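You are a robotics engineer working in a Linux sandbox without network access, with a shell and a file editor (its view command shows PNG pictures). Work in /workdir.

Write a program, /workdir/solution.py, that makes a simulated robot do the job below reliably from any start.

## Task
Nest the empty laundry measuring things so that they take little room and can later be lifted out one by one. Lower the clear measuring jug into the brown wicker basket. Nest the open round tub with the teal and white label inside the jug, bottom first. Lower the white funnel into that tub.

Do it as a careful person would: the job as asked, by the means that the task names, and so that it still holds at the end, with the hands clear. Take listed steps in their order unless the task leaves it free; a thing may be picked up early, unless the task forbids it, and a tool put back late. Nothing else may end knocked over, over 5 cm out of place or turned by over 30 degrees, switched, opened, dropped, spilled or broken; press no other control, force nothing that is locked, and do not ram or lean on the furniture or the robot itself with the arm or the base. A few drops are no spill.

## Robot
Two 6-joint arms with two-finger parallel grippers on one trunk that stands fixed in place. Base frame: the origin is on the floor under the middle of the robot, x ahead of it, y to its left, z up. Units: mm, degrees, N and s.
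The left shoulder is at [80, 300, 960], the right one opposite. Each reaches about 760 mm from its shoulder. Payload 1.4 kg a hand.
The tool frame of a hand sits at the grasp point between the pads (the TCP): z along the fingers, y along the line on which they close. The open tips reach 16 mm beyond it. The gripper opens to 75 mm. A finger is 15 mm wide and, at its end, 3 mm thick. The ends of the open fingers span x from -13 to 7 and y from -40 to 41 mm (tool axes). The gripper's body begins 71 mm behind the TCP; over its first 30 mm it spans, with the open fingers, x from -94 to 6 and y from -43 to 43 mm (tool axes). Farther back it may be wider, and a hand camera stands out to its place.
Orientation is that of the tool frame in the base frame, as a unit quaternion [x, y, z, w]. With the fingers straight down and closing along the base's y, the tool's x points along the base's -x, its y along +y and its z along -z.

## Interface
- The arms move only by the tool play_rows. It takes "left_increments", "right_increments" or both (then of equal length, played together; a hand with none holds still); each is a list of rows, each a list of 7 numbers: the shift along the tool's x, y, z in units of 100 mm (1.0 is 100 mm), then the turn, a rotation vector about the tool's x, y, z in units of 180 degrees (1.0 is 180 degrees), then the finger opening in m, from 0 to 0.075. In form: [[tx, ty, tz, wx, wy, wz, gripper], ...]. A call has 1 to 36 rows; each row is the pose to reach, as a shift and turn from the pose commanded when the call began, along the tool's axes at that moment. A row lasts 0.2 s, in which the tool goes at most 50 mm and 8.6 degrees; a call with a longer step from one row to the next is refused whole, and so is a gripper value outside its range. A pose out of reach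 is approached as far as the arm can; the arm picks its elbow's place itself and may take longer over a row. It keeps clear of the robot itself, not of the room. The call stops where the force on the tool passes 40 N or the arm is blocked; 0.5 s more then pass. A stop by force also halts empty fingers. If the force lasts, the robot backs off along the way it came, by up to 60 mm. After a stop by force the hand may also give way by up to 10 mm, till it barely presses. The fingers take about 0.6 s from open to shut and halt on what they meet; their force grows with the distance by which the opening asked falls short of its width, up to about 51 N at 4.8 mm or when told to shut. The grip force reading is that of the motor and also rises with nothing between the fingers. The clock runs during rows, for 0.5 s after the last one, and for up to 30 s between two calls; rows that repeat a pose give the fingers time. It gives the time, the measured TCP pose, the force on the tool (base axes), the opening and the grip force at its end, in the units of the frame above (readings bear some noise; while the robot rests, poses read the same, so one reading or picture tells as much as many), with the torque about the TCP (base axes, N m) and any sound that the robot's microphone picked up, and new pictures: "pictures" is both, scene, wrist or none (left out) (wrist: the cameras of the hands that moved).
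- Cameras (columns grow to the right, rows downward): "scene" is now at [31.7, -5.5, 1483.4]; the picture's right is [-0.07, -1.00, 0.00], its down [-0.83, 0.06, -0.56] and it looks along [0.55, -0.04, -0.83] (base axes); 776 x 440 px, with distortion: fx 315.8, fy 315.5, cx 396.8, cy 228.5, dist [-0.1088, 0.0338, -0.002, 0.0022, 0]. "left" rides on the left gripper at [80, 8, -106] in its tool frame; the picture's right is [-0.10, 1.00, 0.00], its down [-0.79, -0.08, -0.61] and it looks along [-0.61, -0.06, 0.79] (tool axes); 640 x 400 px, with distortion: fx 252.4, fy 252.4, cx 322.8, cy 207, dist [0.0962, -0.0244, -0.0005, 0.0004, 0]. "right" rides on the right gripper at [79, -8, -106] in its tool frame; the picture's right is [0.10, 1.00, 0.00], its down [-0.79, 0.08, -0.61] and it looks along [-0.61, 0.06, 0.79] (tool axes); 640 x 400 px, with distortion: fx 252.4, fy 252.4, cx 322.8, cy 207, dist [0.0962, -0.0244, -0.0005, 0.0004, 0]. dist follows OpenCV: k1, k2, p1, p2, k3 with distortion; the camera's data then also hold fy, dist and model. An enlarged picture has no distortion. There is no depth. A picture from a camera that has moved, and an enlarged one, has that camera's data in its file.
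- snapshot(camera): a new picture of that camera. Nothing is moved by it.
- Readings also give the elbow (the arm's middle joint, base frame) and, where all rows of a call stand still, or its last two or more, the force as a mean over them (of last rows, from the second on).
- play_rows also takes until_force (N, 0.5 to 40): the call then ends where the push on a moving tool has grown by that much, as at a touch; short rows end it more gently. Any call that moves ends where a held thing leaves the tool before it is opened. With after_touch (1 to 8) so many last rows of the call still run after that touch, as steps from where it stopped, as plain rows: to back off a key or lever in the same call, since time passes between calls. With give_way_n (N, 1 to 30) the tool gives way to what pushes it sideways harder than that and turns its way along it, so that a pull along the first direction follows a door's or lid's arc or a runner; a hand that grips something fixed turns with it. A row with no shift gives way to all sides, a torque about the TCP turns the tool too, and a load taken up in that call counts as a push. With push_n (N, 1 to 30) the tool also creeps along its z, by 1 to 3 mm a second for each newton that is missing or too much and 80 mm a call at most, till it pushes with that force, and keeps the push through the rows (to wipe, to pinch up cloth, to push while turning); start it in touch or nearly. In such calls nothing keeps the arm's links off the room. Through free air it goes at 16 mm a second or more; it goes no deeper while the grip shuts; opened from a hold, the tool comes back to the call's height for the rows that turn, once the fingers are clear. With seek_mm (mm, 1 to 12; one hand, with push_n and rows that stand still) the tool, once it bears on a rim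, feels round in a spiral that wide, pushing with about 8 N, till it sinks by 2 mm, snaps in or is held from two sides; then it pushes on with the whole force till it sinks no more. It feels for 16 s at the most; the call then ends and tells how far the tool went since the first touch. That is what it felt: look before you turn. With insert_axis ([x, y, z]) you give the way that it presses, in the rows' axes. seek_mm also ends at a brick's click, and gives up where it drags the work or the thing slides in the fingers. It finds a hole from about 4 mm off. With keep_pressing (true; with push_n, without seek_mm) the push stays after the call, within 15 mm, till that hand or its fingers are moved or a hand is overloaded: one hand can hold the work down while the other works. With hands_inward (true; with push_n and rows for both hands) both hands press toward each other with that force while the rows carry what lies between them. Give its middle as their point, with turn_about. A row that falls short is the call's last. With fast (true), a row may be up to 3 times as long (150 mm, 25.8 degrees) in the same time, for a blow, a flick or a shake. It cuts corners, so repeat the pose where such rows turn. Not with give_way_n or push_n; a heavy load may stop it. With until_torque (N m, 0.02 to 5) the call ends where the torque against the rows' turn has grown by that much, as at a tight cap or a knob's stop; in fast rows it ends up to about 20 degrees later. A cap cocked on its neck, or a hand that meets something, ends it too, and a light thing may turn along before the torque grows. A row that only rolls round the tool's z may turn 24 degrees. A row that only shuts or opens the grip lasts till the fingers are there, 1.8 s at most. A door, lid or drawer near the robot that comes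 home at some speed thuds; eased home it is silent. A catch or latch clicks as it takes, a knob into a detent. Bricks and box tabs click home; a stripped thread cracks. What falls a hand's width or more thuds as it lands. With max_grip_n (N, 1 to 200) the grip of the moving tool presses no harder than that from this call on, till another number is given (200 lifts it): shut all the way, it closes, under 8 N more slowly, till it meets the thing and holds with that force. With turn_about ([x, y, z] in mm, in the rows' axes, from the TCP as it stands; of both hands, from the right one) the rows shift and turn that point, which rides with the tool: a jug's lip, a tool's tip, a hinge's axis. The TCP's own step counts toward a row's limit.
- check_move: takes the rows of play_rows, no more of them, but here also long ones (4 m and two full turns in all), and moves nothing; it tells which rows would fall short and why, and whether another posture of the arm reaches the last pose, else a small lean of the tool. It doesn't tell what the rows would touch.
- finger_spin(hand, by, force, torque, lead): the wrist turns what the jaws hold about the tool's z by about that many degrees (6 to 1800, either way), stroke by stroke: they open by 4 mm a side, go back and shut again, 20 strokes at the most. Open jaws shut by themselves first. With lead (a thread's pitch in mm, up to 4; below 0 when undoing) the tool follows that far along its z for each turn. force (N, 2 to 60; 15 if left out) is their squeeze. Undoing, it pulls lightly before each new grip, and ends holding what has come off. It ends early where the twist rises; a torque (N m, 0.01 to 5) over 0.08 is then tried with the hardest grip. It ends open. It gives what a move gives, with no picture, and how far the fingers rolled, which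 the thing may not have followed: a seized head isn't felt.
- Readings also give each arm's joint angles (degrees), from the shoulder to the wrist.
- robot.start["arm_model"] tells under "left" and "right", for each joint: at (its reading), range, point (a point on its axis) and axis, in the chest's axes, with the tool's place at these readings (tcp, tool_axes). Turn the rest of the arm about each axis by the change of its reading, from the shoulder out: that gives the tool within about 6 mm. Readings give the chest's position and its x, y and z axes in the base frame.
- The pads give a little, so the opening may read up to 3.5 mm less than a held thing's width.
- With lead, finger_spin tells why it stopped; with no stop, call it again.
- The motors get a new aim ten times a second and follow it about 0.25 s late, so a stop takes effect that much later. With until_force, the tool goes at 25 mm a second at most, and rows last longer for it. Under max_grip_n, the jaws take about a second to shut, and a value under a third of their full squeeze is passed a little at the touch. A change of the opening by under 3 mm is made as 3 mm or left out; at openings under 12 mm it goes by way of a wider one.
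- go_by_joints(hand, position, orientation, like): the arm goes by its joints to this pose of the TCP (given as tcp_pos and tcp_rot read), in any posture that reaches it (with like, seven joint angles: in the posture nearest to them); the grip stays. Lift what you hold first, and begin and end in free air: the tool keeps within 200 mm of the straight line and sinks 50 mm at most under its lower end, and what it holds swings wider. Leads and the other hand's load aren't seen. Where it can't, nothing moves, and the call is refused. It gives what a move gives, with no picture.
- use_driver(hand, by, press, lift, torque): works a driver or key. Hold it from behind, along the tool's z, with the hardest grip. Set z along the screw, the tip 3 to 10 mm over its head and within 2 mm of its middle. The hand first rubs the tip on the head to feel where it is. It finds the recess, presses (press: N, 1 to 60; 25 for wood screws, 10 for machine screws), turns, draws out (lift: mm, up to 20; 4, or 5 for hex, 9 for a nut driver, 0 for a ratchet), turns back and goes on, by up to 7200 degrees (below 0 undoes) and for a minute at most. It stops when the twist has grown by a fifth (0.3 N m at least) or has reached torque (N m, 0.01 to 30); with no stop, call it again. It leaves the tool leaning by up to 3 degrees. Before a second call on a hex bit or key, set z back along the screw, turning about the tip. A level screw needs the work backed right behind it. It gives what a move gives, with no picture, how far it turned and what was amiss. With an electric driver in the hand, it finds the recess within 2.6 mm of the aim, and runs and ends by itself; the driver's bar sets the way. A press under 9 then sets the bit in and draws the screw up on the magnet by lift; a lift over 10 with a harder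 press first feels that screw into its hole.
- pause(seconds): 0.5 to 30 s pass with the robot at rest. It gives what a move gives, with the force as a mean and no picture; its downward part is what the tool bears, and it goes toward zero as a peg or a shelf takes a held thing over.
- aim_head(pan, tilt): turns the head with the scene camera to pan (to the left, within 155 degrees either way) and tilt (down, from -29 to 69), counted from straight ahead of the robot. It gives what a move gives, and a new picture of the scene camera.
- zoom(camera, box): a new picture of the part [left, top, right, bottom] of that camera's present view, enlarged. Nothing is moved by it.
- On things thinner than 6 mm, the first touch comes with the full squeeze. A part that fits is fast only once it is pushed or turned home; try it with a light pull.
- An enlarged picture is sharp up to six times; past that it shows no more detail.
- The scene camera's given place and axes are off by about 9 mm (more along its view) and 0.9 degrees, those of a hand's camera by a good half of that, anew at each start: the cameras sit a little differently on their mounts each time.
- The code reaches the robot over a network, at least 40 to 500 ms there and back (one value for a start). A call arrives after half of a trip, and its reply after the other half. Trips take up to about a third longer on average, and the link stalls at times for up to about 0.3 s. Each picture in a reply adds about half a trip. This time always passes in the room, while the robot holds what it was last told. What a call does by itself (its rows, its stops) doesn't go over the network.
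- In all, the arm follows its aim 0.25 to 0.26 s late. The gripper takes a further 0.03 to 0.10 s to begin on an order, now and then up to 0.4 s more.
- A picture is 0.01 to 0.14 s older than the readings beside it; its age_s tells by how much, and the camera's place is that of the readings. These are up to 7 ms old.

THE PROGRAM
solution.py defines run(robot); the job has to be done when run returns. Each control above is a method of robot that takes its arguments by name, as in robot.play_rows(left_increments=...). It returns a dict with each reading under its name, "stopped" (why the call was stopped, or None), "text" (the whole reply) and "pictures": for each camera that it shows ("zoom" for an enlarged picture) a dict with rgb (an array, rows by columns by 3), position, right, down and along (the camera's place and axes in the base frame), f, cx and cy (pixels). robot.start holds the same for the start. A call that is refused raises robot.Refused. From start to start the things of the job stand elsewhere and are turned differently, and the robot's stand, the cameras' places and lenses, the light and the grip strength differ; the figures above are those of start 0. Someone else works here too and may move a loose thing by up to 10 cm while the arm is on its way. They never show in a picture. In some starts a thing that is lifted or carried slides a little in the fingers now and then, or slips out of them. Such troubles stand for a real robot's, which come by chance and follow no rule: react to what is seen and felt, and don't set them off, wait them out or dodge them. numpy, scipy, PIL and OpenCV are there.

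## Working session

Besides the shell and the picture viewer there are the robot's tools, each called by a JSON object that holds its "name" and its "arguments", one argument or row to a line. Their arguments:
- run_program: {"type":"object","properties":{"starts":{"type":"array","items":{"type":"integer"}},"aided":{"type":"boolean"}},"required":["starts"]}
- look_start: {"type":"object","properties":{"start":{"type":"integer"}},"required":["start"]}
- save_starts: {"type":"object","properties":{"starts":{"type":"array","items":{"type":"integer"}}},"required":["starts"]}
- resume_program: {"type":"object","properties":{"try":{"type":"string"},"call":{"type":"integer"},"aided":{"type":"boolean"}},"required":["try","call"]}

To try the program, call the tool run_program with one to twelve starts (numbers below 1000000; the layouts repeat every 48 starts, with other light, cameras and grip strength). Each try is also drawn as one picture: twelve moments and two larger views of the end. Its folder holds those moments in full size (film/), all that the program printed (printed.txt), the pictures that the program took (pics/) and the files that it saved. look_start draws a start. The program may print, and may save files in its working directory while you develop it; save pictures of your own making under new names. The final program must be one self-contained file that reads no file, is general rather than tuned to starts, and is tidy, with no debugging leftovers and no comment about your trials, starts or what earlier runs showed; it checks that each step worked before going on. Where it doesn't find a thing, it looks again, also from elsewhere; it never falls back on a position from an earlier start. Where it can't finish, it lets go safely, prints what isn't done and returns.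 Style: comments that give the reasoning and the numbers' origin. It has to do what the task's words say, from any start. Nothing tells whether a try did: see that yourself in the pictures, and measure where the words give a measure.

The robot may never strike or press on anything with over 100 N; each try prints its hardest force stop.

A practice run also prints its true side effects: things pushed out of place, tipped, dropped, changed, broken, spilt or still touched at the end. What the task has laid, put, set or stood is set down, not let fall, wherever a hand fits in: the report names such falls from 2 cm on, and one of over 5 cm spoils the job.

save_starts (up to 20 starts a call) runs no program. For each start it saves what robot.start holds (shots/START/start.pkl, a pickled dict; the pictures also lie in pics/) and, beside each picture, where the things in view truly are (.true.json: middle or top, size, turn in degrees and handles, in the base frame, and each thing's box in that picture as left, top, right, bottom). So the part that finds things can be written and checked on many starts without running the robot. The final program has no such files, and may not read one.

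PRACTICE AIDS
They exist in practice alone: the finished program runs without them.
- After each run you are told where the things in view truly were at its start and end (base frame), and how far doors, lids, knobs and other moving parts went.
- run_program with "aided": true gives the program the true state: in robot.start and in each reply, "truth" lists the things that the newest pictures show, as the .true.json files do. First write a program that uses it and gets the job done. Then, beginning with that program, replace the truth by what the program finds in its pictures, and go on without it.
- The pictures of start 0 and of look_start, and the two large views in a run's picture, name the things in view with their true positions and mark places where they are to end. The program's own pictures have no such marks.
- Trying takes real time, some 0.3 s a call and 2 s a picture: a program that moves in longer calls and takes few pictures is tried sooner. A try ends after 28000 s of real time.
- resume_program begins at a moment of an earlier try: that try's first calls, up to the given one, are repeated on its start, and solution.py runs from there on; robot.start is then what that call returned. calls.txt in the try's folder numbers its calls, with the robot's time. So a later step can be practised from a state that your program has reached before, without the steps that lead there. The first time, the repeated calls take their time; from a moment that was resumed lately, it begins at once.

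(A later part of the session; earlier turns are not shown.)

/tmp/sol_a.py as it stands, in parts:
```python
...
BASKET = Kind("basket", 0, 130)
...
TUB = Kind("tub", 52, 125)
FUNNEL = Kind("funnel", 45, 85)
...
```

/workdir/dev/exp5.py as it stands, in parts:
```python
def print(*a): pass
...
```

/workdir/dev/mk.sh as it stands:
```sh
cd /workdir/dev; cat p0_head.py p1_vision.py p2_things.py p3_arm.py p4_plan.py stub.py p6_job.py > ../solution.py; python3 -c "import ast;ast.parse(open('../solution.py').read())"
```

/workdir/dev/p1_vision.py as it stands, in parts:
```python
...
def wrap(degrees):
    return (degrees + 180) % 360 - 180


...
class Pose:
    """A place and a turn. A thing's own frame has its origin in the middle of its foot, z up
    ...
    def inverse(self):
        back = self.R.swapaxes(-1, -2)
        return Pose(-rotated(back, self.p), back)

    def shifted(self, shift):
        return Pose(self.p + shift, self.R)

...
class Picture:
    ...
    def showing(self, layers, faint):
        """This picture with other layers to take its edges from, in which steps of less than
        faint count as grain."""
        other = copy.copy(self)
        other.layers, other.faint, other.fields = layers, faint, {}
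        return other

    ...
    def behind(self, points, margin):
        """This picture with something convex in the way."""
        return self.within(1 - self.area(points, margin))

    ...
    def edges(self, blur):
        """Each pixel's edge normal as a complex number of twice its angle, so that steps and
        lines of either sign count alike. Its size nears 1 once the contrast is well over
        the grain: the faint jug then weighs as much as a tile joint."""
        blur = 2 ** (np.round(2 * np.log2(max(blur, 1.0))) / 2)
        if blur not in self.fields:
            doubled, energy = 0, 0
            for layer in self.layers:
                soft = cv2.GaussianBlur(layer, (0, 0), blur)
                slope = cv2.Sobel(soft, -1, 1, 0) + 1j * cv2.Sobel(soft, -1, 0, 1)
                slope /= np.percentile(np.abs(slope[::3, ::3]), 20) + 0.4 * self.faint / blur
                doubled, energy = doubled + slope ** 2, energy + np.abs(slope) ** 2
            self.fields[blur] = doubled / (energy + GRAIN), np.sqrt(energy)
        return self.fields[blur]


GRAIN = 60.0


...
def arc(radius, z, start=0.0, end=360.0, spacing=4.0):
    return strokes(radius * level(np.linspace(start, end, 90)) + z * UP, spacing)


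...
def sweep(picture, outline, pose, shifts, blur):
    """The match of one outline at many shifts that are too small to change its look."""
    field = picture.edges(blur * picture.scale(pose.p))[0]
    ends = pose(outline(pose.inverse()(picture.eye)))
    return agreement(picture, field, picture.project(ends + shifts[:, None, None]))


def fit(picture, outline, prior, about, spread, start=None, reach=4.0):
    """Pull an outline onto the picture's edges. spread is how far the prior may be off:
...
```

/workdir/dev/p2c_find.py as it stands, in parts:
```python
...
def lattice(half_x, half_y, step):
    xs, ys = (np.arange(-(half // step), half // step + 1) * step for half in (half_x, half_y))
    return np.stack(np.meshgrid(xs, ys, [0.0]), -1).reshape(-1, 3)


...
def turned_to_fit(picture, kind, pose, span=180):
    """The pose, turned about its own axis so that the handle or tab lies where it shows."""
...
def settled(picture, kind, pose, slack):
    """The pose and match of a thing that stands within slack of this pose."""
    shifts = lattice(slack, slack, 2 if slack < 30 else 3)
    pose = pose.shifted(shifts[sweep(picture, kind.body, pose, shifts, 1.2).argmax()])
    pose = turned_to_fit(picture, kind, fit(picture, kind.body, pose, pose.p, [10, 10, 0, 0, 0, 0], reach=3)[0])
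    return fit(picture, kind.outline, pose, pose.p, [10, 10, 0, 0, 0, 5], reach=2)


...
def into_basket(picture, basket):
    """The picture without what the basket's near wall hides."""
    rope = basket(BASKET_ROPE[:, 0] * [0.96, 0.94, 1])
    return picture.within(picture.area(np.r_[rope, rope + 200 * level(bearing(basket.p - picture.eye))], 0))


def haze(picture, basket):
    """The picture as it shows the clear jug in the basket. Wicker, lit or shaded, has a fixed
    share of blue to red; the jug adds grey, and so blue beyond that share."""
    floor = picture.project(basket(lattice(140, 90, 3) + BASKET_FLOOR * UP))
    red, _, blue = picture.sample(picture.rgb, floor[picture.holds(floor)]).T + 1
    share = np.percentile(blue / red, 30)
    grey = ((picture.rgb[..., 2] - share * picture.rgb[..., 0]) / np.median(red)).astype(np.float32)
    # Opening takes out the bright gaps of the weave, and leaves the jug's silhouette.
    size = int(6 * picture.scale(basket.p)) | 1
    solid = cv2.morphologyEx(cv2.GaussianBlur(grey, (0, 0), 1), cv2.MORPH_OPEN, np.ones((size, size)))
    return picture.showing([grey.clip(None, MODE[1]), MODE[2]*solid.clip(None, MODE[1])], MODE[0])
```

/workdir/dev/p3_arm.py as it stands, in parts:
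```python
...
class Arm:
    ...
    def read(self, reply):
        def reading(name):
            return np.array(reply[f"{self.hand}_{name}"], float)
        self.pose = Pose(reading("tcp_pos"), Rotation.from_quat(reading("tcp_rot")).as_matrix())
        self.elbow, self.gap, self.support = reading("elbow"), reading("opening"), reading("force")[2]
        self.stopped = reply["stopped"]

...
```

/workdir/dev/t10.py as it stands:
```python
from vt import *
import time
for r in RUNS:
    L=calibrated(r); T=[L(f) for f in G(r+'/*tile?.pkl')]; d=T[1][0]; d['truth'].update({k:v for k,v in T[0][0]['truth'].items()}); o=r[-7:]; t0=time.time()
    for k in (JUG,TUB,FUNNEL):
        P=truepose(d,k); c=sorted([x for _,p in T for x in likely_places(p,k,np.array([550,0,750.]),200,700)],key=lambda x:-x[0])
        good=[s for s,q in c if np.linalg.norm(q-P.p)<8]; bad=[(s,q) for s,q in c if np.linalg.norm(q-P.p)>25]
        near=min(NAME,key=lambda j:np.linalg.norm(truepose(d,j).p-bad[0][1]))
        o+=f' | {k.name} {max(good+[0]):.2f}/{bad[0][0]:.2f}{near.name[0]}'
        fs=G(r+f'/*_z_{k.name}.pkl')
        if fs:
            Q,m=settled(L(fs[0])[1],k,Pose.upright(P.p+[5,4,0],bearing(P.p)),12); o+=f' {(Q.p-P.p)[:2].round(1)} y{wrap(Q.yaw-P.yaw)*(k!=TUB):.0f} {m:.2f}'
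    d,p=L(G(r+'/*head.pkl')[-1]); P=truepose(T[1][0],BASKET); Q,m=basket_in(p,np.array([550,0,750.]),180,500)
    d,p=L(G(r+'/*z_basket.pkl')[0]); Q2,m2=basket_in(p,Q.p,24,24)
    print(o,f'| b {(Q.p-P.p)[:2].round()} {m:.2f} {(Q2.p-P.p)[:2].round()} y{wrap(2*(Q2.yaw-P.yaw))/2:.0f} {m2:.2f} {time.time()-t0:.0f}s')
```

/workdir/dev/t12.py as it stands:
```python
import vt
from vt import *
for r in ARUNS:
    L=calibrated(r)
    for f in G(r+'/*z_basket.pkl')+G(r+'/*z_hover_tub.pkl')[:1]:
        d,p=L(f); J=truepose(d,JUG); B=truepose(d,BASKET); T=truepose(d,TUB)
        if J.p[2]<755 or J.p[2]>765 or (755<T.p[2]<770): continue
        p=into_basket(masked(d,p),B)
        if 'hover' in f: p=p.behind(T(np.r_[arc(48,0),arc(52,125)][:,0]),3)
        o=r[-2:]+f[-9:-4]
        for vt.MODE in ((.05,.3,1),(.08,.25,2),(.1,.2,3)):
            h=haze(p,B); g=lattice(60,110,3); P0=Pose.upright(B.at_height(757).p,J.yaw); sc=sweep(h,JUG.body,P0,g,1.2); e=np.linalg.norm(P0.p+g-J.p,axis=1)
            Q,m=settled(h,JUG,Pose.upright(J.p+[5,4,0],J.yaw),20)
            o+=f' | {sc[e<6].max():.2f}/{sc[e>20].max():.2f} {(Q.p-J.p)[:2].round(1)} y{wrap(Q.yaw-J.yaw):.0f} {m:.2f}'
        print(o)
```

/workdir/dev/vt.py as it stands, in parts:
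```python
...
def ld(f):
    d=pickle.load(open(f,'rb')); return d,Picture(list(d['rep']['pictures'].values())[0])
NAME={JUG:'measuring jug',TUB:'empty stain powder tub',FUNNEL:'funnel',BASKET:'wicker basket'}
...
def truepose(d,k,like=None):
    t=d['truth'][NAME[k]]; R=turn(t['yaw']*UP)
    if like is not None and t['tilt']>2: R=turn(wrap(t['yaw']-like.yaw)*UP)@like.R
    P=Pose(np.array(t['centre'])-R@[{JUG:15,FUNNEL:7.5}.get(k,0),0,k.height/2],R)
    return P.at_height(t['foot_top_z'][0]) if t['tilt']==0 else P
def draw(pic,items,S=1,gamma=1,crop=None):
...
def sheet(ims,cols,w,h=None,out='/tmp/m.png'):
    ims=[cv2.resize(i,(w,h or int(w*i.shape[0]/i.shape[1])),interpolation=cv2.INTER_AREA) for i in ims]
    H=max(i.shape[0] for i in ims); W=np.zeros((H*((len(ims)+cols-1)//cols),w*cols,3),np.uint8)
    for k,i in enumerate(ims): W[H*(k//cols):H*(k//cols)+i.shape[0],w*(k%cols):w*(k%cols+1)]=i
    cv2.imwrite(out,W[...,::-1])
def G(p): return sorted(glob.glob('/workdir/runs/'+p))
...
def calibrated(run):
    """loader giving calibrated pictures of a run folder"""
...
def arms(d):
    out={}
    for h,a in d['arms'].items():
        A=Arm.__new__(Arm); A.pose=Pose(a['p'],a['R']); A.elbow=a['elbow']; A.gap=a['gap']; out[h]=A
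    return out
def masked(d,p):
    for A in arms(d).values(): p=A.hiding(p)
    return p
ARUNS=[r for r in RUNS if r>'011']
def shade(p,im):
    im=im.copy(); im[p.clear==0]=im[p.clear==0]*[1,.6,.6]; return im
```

```bash
cd /workdir/dev && python3 - <<'EOF'
s=open('p1_vision.py').read()
s=s.replace('''            self.fields[blur] = doubled / (energy + GRAIN), np.sqrt(energy)''','''            # A second blur fills the middle of a thin line, where the slope is nil.
            real, imaginary, energy = (cv2.GaussianBlur(part, (0, 0), INTEG*blur) for part in (doubled.real, doubled.imag, energy))
            self.fields[blur] = (real + 1j * imaginary) / (energy + GRAIN), np.sqrt(energy)''')
s=s.replace("GRAIN = 60.0","GRAIN = 60.0\nINTEG=0.8")
open('p1_vision.py','w').write(s)
EOF
python3 t12.py; python3 t10.py | cut -c1-150
```

```text
49asket | 0.43/0.25 [ 2.4 -2.2] y66 0.25 | 0.38/0.22 [ 2.9 -2.3] y-3 0.25 | 0.36/0.21 [ 3.2 -2.4] y-3 0.24
49asket | 0.43/0.27 [ 2.4 -2.2] y66 0.27 | 0.37/0.24 [ 2.9 -2.3] y-3 0.24 | 0.34/0.22 [ 3.1 -2.5] y-3 0.24
49r_tub | 0.50/0.34 [ 1.7 -2.1] y4 0.40 | 0.44/0.30 [ 2.4 -2.6] y-5 0.26 | 0.42/0.31 [-0.1  1. ] y3 0.26
50asket | 0.34/0.22 [-0.2 -1. ] y1 0.20 | 0.25/0.20 [ 0.  -0.6] y2 0.19 | 0.21/0.19 [ 0.1 -0.4] y2 0.21
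50asket | 0.39/0.22 [ 0.1 -0.5] y132 0.27 | 0.30/0.18 [ 0.9 -1.1] y-1 0.24 | 0.25/0.17 [ 0.1 -0.2] y-5 0.23
50asket | 0.39/0.23 [ 0.3 -0.5] y132 0.27 | 0.30/0.18 [ 0.9 -1.3] y-1 0.24 | 0.25/0.17 [ 0.2 -0.2] y-5 0.23
50r_tub | 0.42/0.24 [ 0.8 -0.3] y174 0.35 | 0.33/0.20 [-0.1 -0.2] y173 0.27 | 0.30/0.20 [-0.3 -0.2] y2 0.24
51asket | 0.43/0.24 [ 1.6 -0.2] y-1 0.40 | 0.40/0.23 [1.9 0.3] y-1 0.35 | 0.41/0.23 [2.2 0.7] y-1 0.34
51r_tub | 0.45/0.29 [0.8 0.1] y-2 0.37 | 0.43/0.29 [0.9 0.7] y-2 0.31 | 0.43/0.32 [1.5 1.2] y-3 0.29
53asket | 0.41/0.21 [1.1 0.1] y2 0.34 | 0.38/0.20 [1.4 0. ] y2 0.31 | 0.37/0.21 [1.2 0.1] y-0 0.29
53asket | 0.43/0.21 [1. 0.] y2 0.36 | 0.39/0.20 [1.3 0. ] y2 0.32 | 0.39/0.20 [ 1.4 -0. ] y2 0.32
56asket | 0.43/0.24 [ 0.7 -0.2] y3 0.32 | 0.41/0.21 [ 0.8 -0.2] y2 0.32 | 0.40/0.21 [ 0.9 -0.2] y2 0.33
56r_tub | 0.42/0.28 [ 0.5 -0.1] y105 0.34 | 0.38/0.28 [ 0.9 -0.1] y3 0.28 | 0.36/0.29 [ 1.1 -0.1] y3 0.27
58asket | 0.36/0.28 [ 0.6 -1.6] y1 0.37 | 0.30/0.23 [ 0.5 -1.7] y1 0.32 | 0.32/0.21 [2.9 1.3] y-3 0.30
58r_tub | 0.40/0.37 [9.4 1.3] y-2 0.35 | 0.36/0.33 [9.6 1.7] y-2 0.30 | 0.35/0.33 [9.5 2. ] y-2 0.28
66asket | 0.44/0.25 [ 2.7 -0.6] y-1 0.34 | 0.42/0.26 [2.4 0.1] y3 0.28 | 0.43/0.29 [3.  0.3] y4 0.28
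66r_tub | 0.55/0.33 [1.4 0. ] y3 0.36 | 0.51/0.35 [1.2 0.1] y4 0.31 | 0.50/0.39 [0.1 0.1] y-47 0.31
73asket | 0.37/0.22 [ 0.1 -2.6] y1 0.41 | 0.33/0.22 [ 0.4 -2.6] y1 0.34 | 0.33/0.23 [ 0.4 -2.7] y1 0.31
73r_tub | 0.41/0.32 [ 1.  -2.9] y1 0.41 | 0.35/0.27 [ 0.9 -3. ] y1 0.32 | 0.34/0.28 [ 0.3 -3.1] y2 0.27
_start0 | jug 0.55/0.30t [ 0.7 -1.9] y-0 0.41 | tub 0.65/0.33j [-0.6 -0.7] y0 0.71 | funnel 0.61/0.33f [-2.6 -0.8] y-1 0.77 | b [-2.  0.] 0.97 [-1. -1
start12 | jug 0.62/0.33t [ 2.2 -2.8] y-0 0.47 | tub 0.69/0.34j [0.1 0.5] y-0 0.78 | funnel 0.63/0.33j [-1.4 -0.8] y-1 0.74 | b [-2.  0.] 0.74 [1. 0.] 
start14 | jug 0.55/0.32t [ 0.3 -1.1] y-0 0.54 | tub 0.69/0.31j [-0.3 -0.2] y-0 0.74 | funnel 0.63/0.39t [-1.7 -0.6] y1 0.78 | b [-3.  0.] 0.87 [-2. -1
start17 | jug 0.59/0.29j [-0.4 -3.2] y0 0.62 | tub 0.54/0.36j [ 0.8 -0.4] y-0 0.74 | funnel 0.65/0.40j [-0.2 -1.1] y-1 0.76 | b [-2.  0.] 0.97 [ 1. -1
start19 | jug 0.50/0.42j [-0.1 -3.1] y1 0.46 | tub 0.53/0.39j [-0.2 -0.7] y-0 0.64 | funnel 0.64/0.38f [-2.3 -1.1] y1 0.77 | b [-2.  0.] 0.99 [ 0. -1.
start26 | jug 0.61/0.41j [ 1.5 -3.6] y1 0.57 | tub 0.61/0.42j [ 0.7 -1. ] y0 0.77 | funnel 0.73/0.43f [-1.3 -2. ] y-1 0.84 | b [0. 0.] 0.97 [ 1. -1.] 
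start28 | jug 0.62/0.39t [-1.4 -3.4] y2 0.69 | tub 0.67/0.36j [-0.  -0.8] y0 0.75 | funnel 0.63/0.38t [-1.8  0.1] y-1 0.80 | b [-3.  0.] 0.75 [-2. -1.
_start8 | jug 0.67/0.34t [ 0.4 -2.8] y0 0.65 | tub 0.69/0.40j [ 0.6 -0.7] y0 0.82 | funnel 0.72/0.36t [-0.6 -1.5] y-0 0.80 | b [-1.  0.] 0.95 [ 1. -1.
start49 | jug 0.47/0.27b | tub 0.57/0.32j | funnel 0.59/0.36b | b [2. 1.] 0.99 [1. 0.] y0 1.00 10s
start50 | jug 0.68/0.38f | tub 0.73/0.42j | funnel 0.64/0.40f | b [-1. -1.] 0.98 [ 0. -1.] y0 0.99 9s
start51 | jug 0.64/0.39j | tub 0.69/0.43j | funnel 0.75/0.39j | b [-1.  1.] 0.88 [0. 0.] y0 0.98 10s
start53 | jug 0.49/0.32t | tub 0.66/0.28b | funnel 0.67/0.32t | b [-1.  0.] 0.90 [0. 0.] y0 0.97 9s
start56 | jug 0.62/0.33t | tub 0.64/0.35j | funnel 0.67/0.34f | b [ 0. -1.] 0.97 [ 0. -1.] y0 0.98 10s
start58 | jug 0.69/0.35t | tub 0.71/0.41j | funnel 0.64/0.41t | b [1. 0.] 1.00 [0. 0.] y0 0.99 10s
start66 | jug 0.63/0.60b | tub 0.55/0.57b | funnel 0.70/0.35j | b [0. 0.] 0.96 [ 0. -1.] y-0 0.99 10s
start73 | jug 0.55/0.45b | tub 0.61/0.41j | funnel 0.57/0.35f | b [-1. -1.] 0.96 [ 0. -1.] y0 0.99 12s
```

```bash
cd /workdir/dev && python3 - <<'EOF'
s=open('p1_vision.py').read()
s=s.replace("\nINTEG=0.8","").replace("INTEG*blur","0.8 * blur")
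open('p1_vision.py','w').write(s)
s=open('p2c_find.py').read()
s=s.replace("picture.showing([grey.clip(None, MODE[1]), MODE[2]*solid.clip(None, MODE[1])], MODE[0])","picture.showing([grey.clip(None, 0.28), 1.5 * solid.clip(None, 0.28)], 0.07)")
s+='''

def in_hand(picture, kind, expected, tool):
    """The pose and match of a held thing. The hand is some millimetres off its readings, and
    the thing may have swung between the pads."""
    shifts = lattice(21, 21, 3)
    tries = []
    for angle in range(-30, 31, 6):
        pose = expected.turned(angle * tool.R[:, 1], tool.p)
        scores = sweep(picture, kind.body, pose, shifts, 1.6)
        tries.append((scores.max() - 0.003 * abs(angle), pose, shifts[scores.argmax()]))
    _, prior, shift = max(tries, key=lambda one: one[0])
    pose = fit(picture, kind.body, prior, tool.p, [10, 10, SZ, 6, 6, 0], prior.shifted(shift))[0]
    turned = turned_to_fit(picture, kind, pose, 30)
    return fit(picture, kind.outline, prior * (pose.inverse() * turned), tool.p, [10, 10, SZ, 6, 6, 6], turned, reach=2)
SZ=5
'''
open('p2c_find.py','w').write(s)
EOF
cat > t13.py <<'EOF'
import vt
from vt import *
ims=[]
for r in ARUNS:
  L=calibrated(r)
  for k in (TUB,FUNNEL):
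    for f in G(r+f'/*z_hover_{k.name}.pkl')[:1]:
        d,p=L(f); p=masked(d,p); E=Pose(*d['pose']); tool=arms(d)['left' if k is TUB else 'right'].pose; t=d['truth'][NAME[k]]; c=[7.5*(k is FUNNEL),0,k.height/2]
        o=f"{r[-2:]} {k.name[:3]} prior{(E(c)-t['centre']).round()} t{t['tilt']}"
        for vt.SZ in (3,6):
            Q,m=in_hand(p,k,E,tool); o+=f" | {(Q(c)-t['centre']).round(1)} t{Q.tilt:.0f} y{wrap(Q.yaw-t['yaw']):.0f} {m:.2f}"
        items=[(k.outline,Q,(255,0,0))]
        if k is FUNNEL:
            T=truepose(d,TUB); q=into_basket(p,truepose(d,BASKET)).behind(Q(np.r_[arc(38,0),arc(8,85)][:,0]),2); W,m=settled(q,TUB,T.shifted([4,3,0]),12); o+=f' tub {(W.p-T.p).round(1)} {m:.2f}'; items.append((TUB.outline,W,(0,0,255)))
        print(o); ims.append(shade(p,draw(p,items))[:,138:638])
sheet(ims[:12],4,400)
EOF
python3 t13.py
```

```text
49 tub prior[ 0. -3.  6.] t4 | [ 1.1 -0.5 -0.7] t4 y3 0.88 | [ 1.5 -0.6 -1.2] t4 y3 0.88
50 tub prior[-4. -4.  4.] t1 | [ 0.8 -1.3 -0. ] t1 y-5 0.82 | [ 1.3 -1.3 -0.9] t1 y-4 0.83
50 fun prior[-6. -4.  1.] t25 | [-0.4 -0.8 -0.4] t26 y-1 0.57 | [ 0.6 -0.8 -1.8] t26 y-1 0.58 tub [ 0.2 -1.3  0. ] 0.72
51 tub prior[-4.  6.  2.] t1 | [ 1.5 -1.9 -0.6] t1 y-4 0.81 | [ 2.  -1.8 -1.3] t1 y-4 0.81
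51 fun prior[ 3. 10.  8.] t19 | [-7.5 -2.6  5.5] t24 y-1 0.60 | [-4.  -2.1  1.4] t23 y-1 0.61 tub [-0.3 -2.1  0. ] 0.86
56 tub prior[-3. -1.  4.] t1 | [ 2.5 -2.  -1.4] t1 y-1 0.83 | [ 2.9 -2.  -1.9] t1 y-1 0.84
56 fun prior[-0. -0.  2.] t23 | [ 2.6 -4.9  1.3] t19 y-25 0.46 | [ 2.9 -5.2  0.7] t19 y-25 0.46 tub [ 0.1 -1.9  0. ] 0.70
58 tub prior[-1.  3.  6.] t4 | [ 2.1 -0.8 -1.1] t4 y-0 0.80 | [ 2.6 -0.8 -1.7] t4 y-0 0.81
58 fun prior[ 2. -2. -3.] t23 | [-40.9  -3.8   1.7] t17 y23 0.53 | [-40.   -3.8   0.3] t17 y23 0.53 tub [-1.6  0.5 -0. ] 0.35
66 tub prior[-5. -2.  8.] t2 | [ 1.7 -1.1  4.2] t6 y-7 0.79 | [ 3.2 -0.9  2.7] t6 y-6 0.80
66 fun prior[ 2. 14. 10.] t17 | [-6.9 -1.9  6.4] t18 y2 0.42 | [-0.1 -0.8 -0.3] t18 y1 0.47 tub [-0.4 -0.9  0. ] 0.68
73 tub prior[2. 1. 1.] t0 | [ 0.7 -1.4 -1.2] t0 y-1 0.88 | [ 1.  -1.3 -1.5] t0 y-0 0.88
73 fun prior[ 2. -8. -2.] t23 | [-2.7 -1.8 -2.2] t25 y0 0.32 | [-2.  -1.6 -3.3] t25 y0 0.33 tub [-0.3 -1.5 -0. ] 0.68
```

View /tmp/m.png

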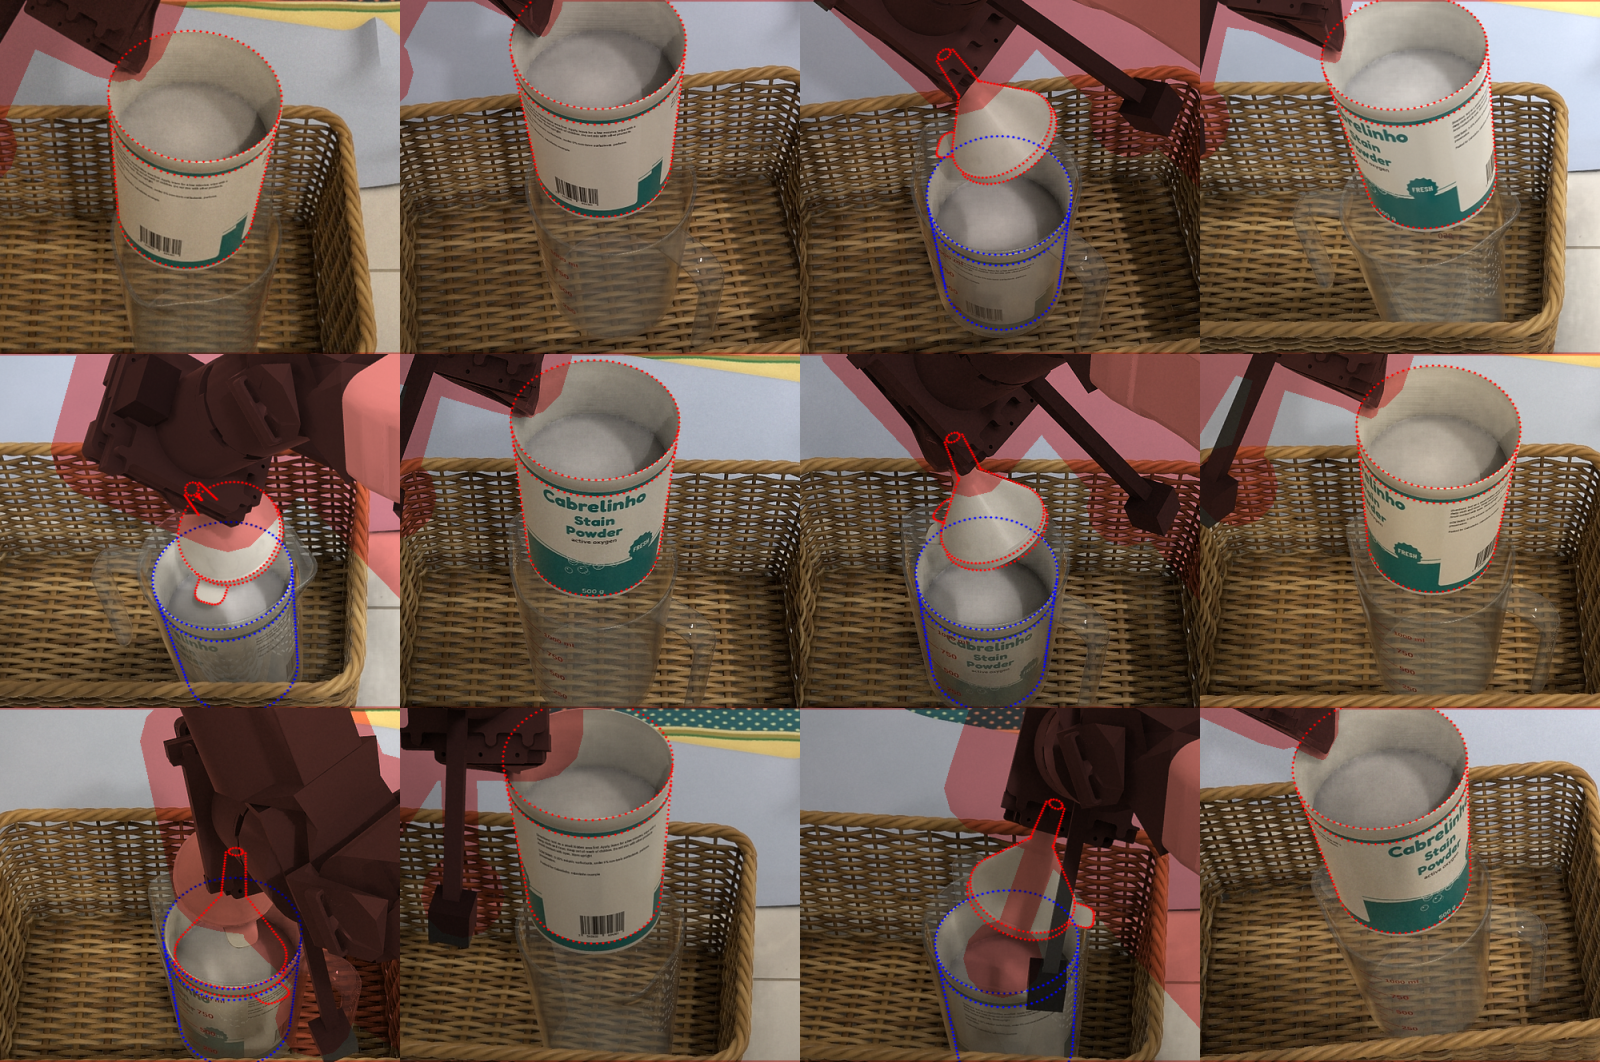

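```bash
cd /workdir/dev && cat > t14.py <<'EOF'
from vt import *
ims=[]
for r in ARUNS:
    for f in G(r+f'/*w_hover_funnel.pkl')[:1]:
        d,p=ld(f); E=Pose(*d['pose']); T=Pose(*d['target'])
        ims.append(draw(p,[(FUNNEL.outline,E,(255,0,0)),(TUB.outline,T,(0,0,255))],S=2)[:560,240:1040])
sheet(ims[:6],3,560)
EOF
python3 t14.py
```

```text
(no output)
```

View /tmp/m.png

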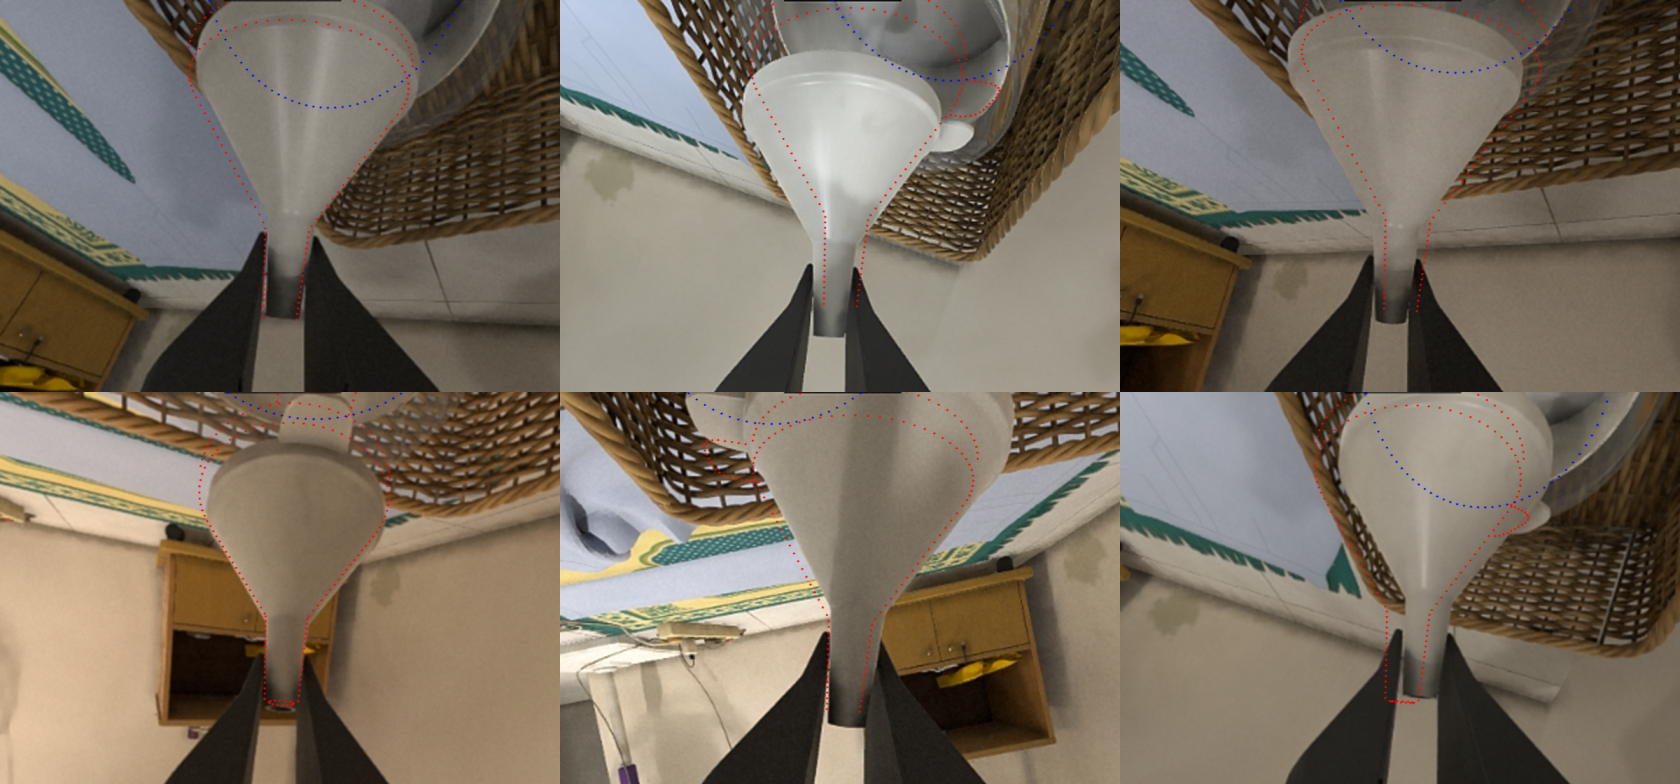

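```bash
cd /workdir && ls -la dev && wc -l dev/*.py && cat dev/mk.sh
```

```text
total 188
drwxr-xr-x 2 agent agent  4096 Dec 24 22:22 .
drwxr-xr-x 7 agent agent  4096 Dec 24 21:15 ..
-rw-r--r-- 1 agent agent  2357 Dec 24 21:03 base.py
-rw-r--r-- 1 agent agent  1988 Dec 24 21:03 exp1.py
-rw-r--r-- 1 agent agent  4121 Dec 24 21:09 exp2.py
-rw-r--r-- 1 agent agent  1005 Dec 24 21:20 exp3.py
-rw-r--r-- 1 agent agent  1239 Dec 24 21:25 exp4.py
-rw-r--r-- 1 agent agent  1427 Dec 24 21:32 exp5.py
-rw-r--r-- 1 agent agent  2090 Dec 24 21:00 kin.py
-rw-r--r-- 1 agent agent   465 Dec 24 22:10 lg.py
-rw-r--r-- 1 agent agent   180 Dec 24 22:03 mk.sh
-rw-r--r-- 1 agent agent   658 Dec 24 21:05 mont.py
-rw-r--r-- 1 agent agent  8761 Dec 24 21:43 old_p1.py
-rw-r--r-- 1 agent agent  2265 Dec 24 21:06 ov.py
-rw-r--r-- 1 agent agent   637 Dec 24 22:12 p0_head.py
-rw-r--r-- 1 agent agent 11503 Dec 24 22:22 p1_vision.py
-rw-r--r-- 1 agent agent  3003 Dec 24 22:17 p2_things.py
-rw-r--r-- 1 agent agent  2342 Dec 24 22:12 p2b_calib.py
-rw-r--r-- 1 agent agent  5588 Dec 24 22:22 p2c_find.py
-rw-r--r-- 1 agent agent  3863 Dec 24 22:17 p3_arm.py
-rw-r--r-- 1 agent agent 11148 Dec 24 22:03 p4_plan.py
-rw-r--r-- 1 agent agent  3772 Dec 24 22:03 p6_job.py
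-rw-r--r-- 1 agent agent   683 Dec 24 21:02 reach.py
-rw-r--r-- 1 agent agent  2772 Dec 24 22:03 stub.py
-rw-r--r-- 1 agent agent   917 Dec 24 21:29 t1.py
-rw-r--r-- 1 agent agent  1151 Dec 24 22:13 t10.py
-rw-r--r-- 1 agent agent   993 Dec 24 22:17 t11.py
-rw-r--r-- 1 agent agent   828 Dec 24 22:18 t12.py
-rw-r--r-- 1 agent agent   927 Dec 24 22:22 t13.py
-rw-r--r-- 1 agent agent   272 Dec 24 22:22 t14.py
-rw-r--r-- 1 agent agent  1672 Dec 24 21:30 t2.py
-rw-r--r-- 1 agent agent   680 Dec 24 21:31 t3.py
-rw-r--r-- 1 agent agent  3060 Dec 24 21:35 t4.py
-rw-r--r-- 1 agent agent  2712 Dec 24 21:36 t5.py
-rw-r--r-- 1 agent agent   509 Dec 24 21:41 t6.py
-rw-r--r-- 1 agent agent   620 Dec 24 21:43 t7.py
-rw-r--r-- 1 agent agent  1241 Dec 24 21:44 t8.py
-rw-r--r-- 1 agent agent   532 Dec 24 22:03 t9.py
-rw-r--r-- 1 agent agent  2606 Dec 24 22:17 vt.py
   40 dev/base.py
   34 dev/exp1.py
   64 dev/exp2.py
   17 dev/exp3.py
   21 dev/exp4.py
   24 dev/exp5.py
   50 dev/kin.py
   11 dev/lg.py
   12 dev/mont.py
  205 dev/old_p1.py
   33 dev/ov.py
   16 dev/p0_head.py
  273 dev/p1_vision.py
   65 dev/p2_things.py
   43 dev/p2b_calib.py
  103 dev/p2c_find.py
   82 dev/p3_arm.py
  219 dev/p4_plan.py
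   93 dev/p6_job.py
   18 dev/reach.py
   43 dev/stub.py
   12 dev/t1.py
   15 dev/t10.py
   17 dev/t11.py
   15 dev/t12.py
   16 dev/t13.py
    7 dev/t14.py
   33 dev/t2.py
   12 dev/t3.py
   45 dev/t4.py
   45 dev/t5.py
   10 dev/t6.py
   12 dev/t7.py
   26 dev/t8.py
   10 dev/t9.py
   50 dev/vt.py
 1791 total
cd /workdir/dev; cat p0_head.py p1_vision.py p2_things.py p3_arm.py p4_plan.py stub.py p6_job.py > ../solution.py; python3 -c "import ast;ast.parse(open('../solution.py').read())"
```

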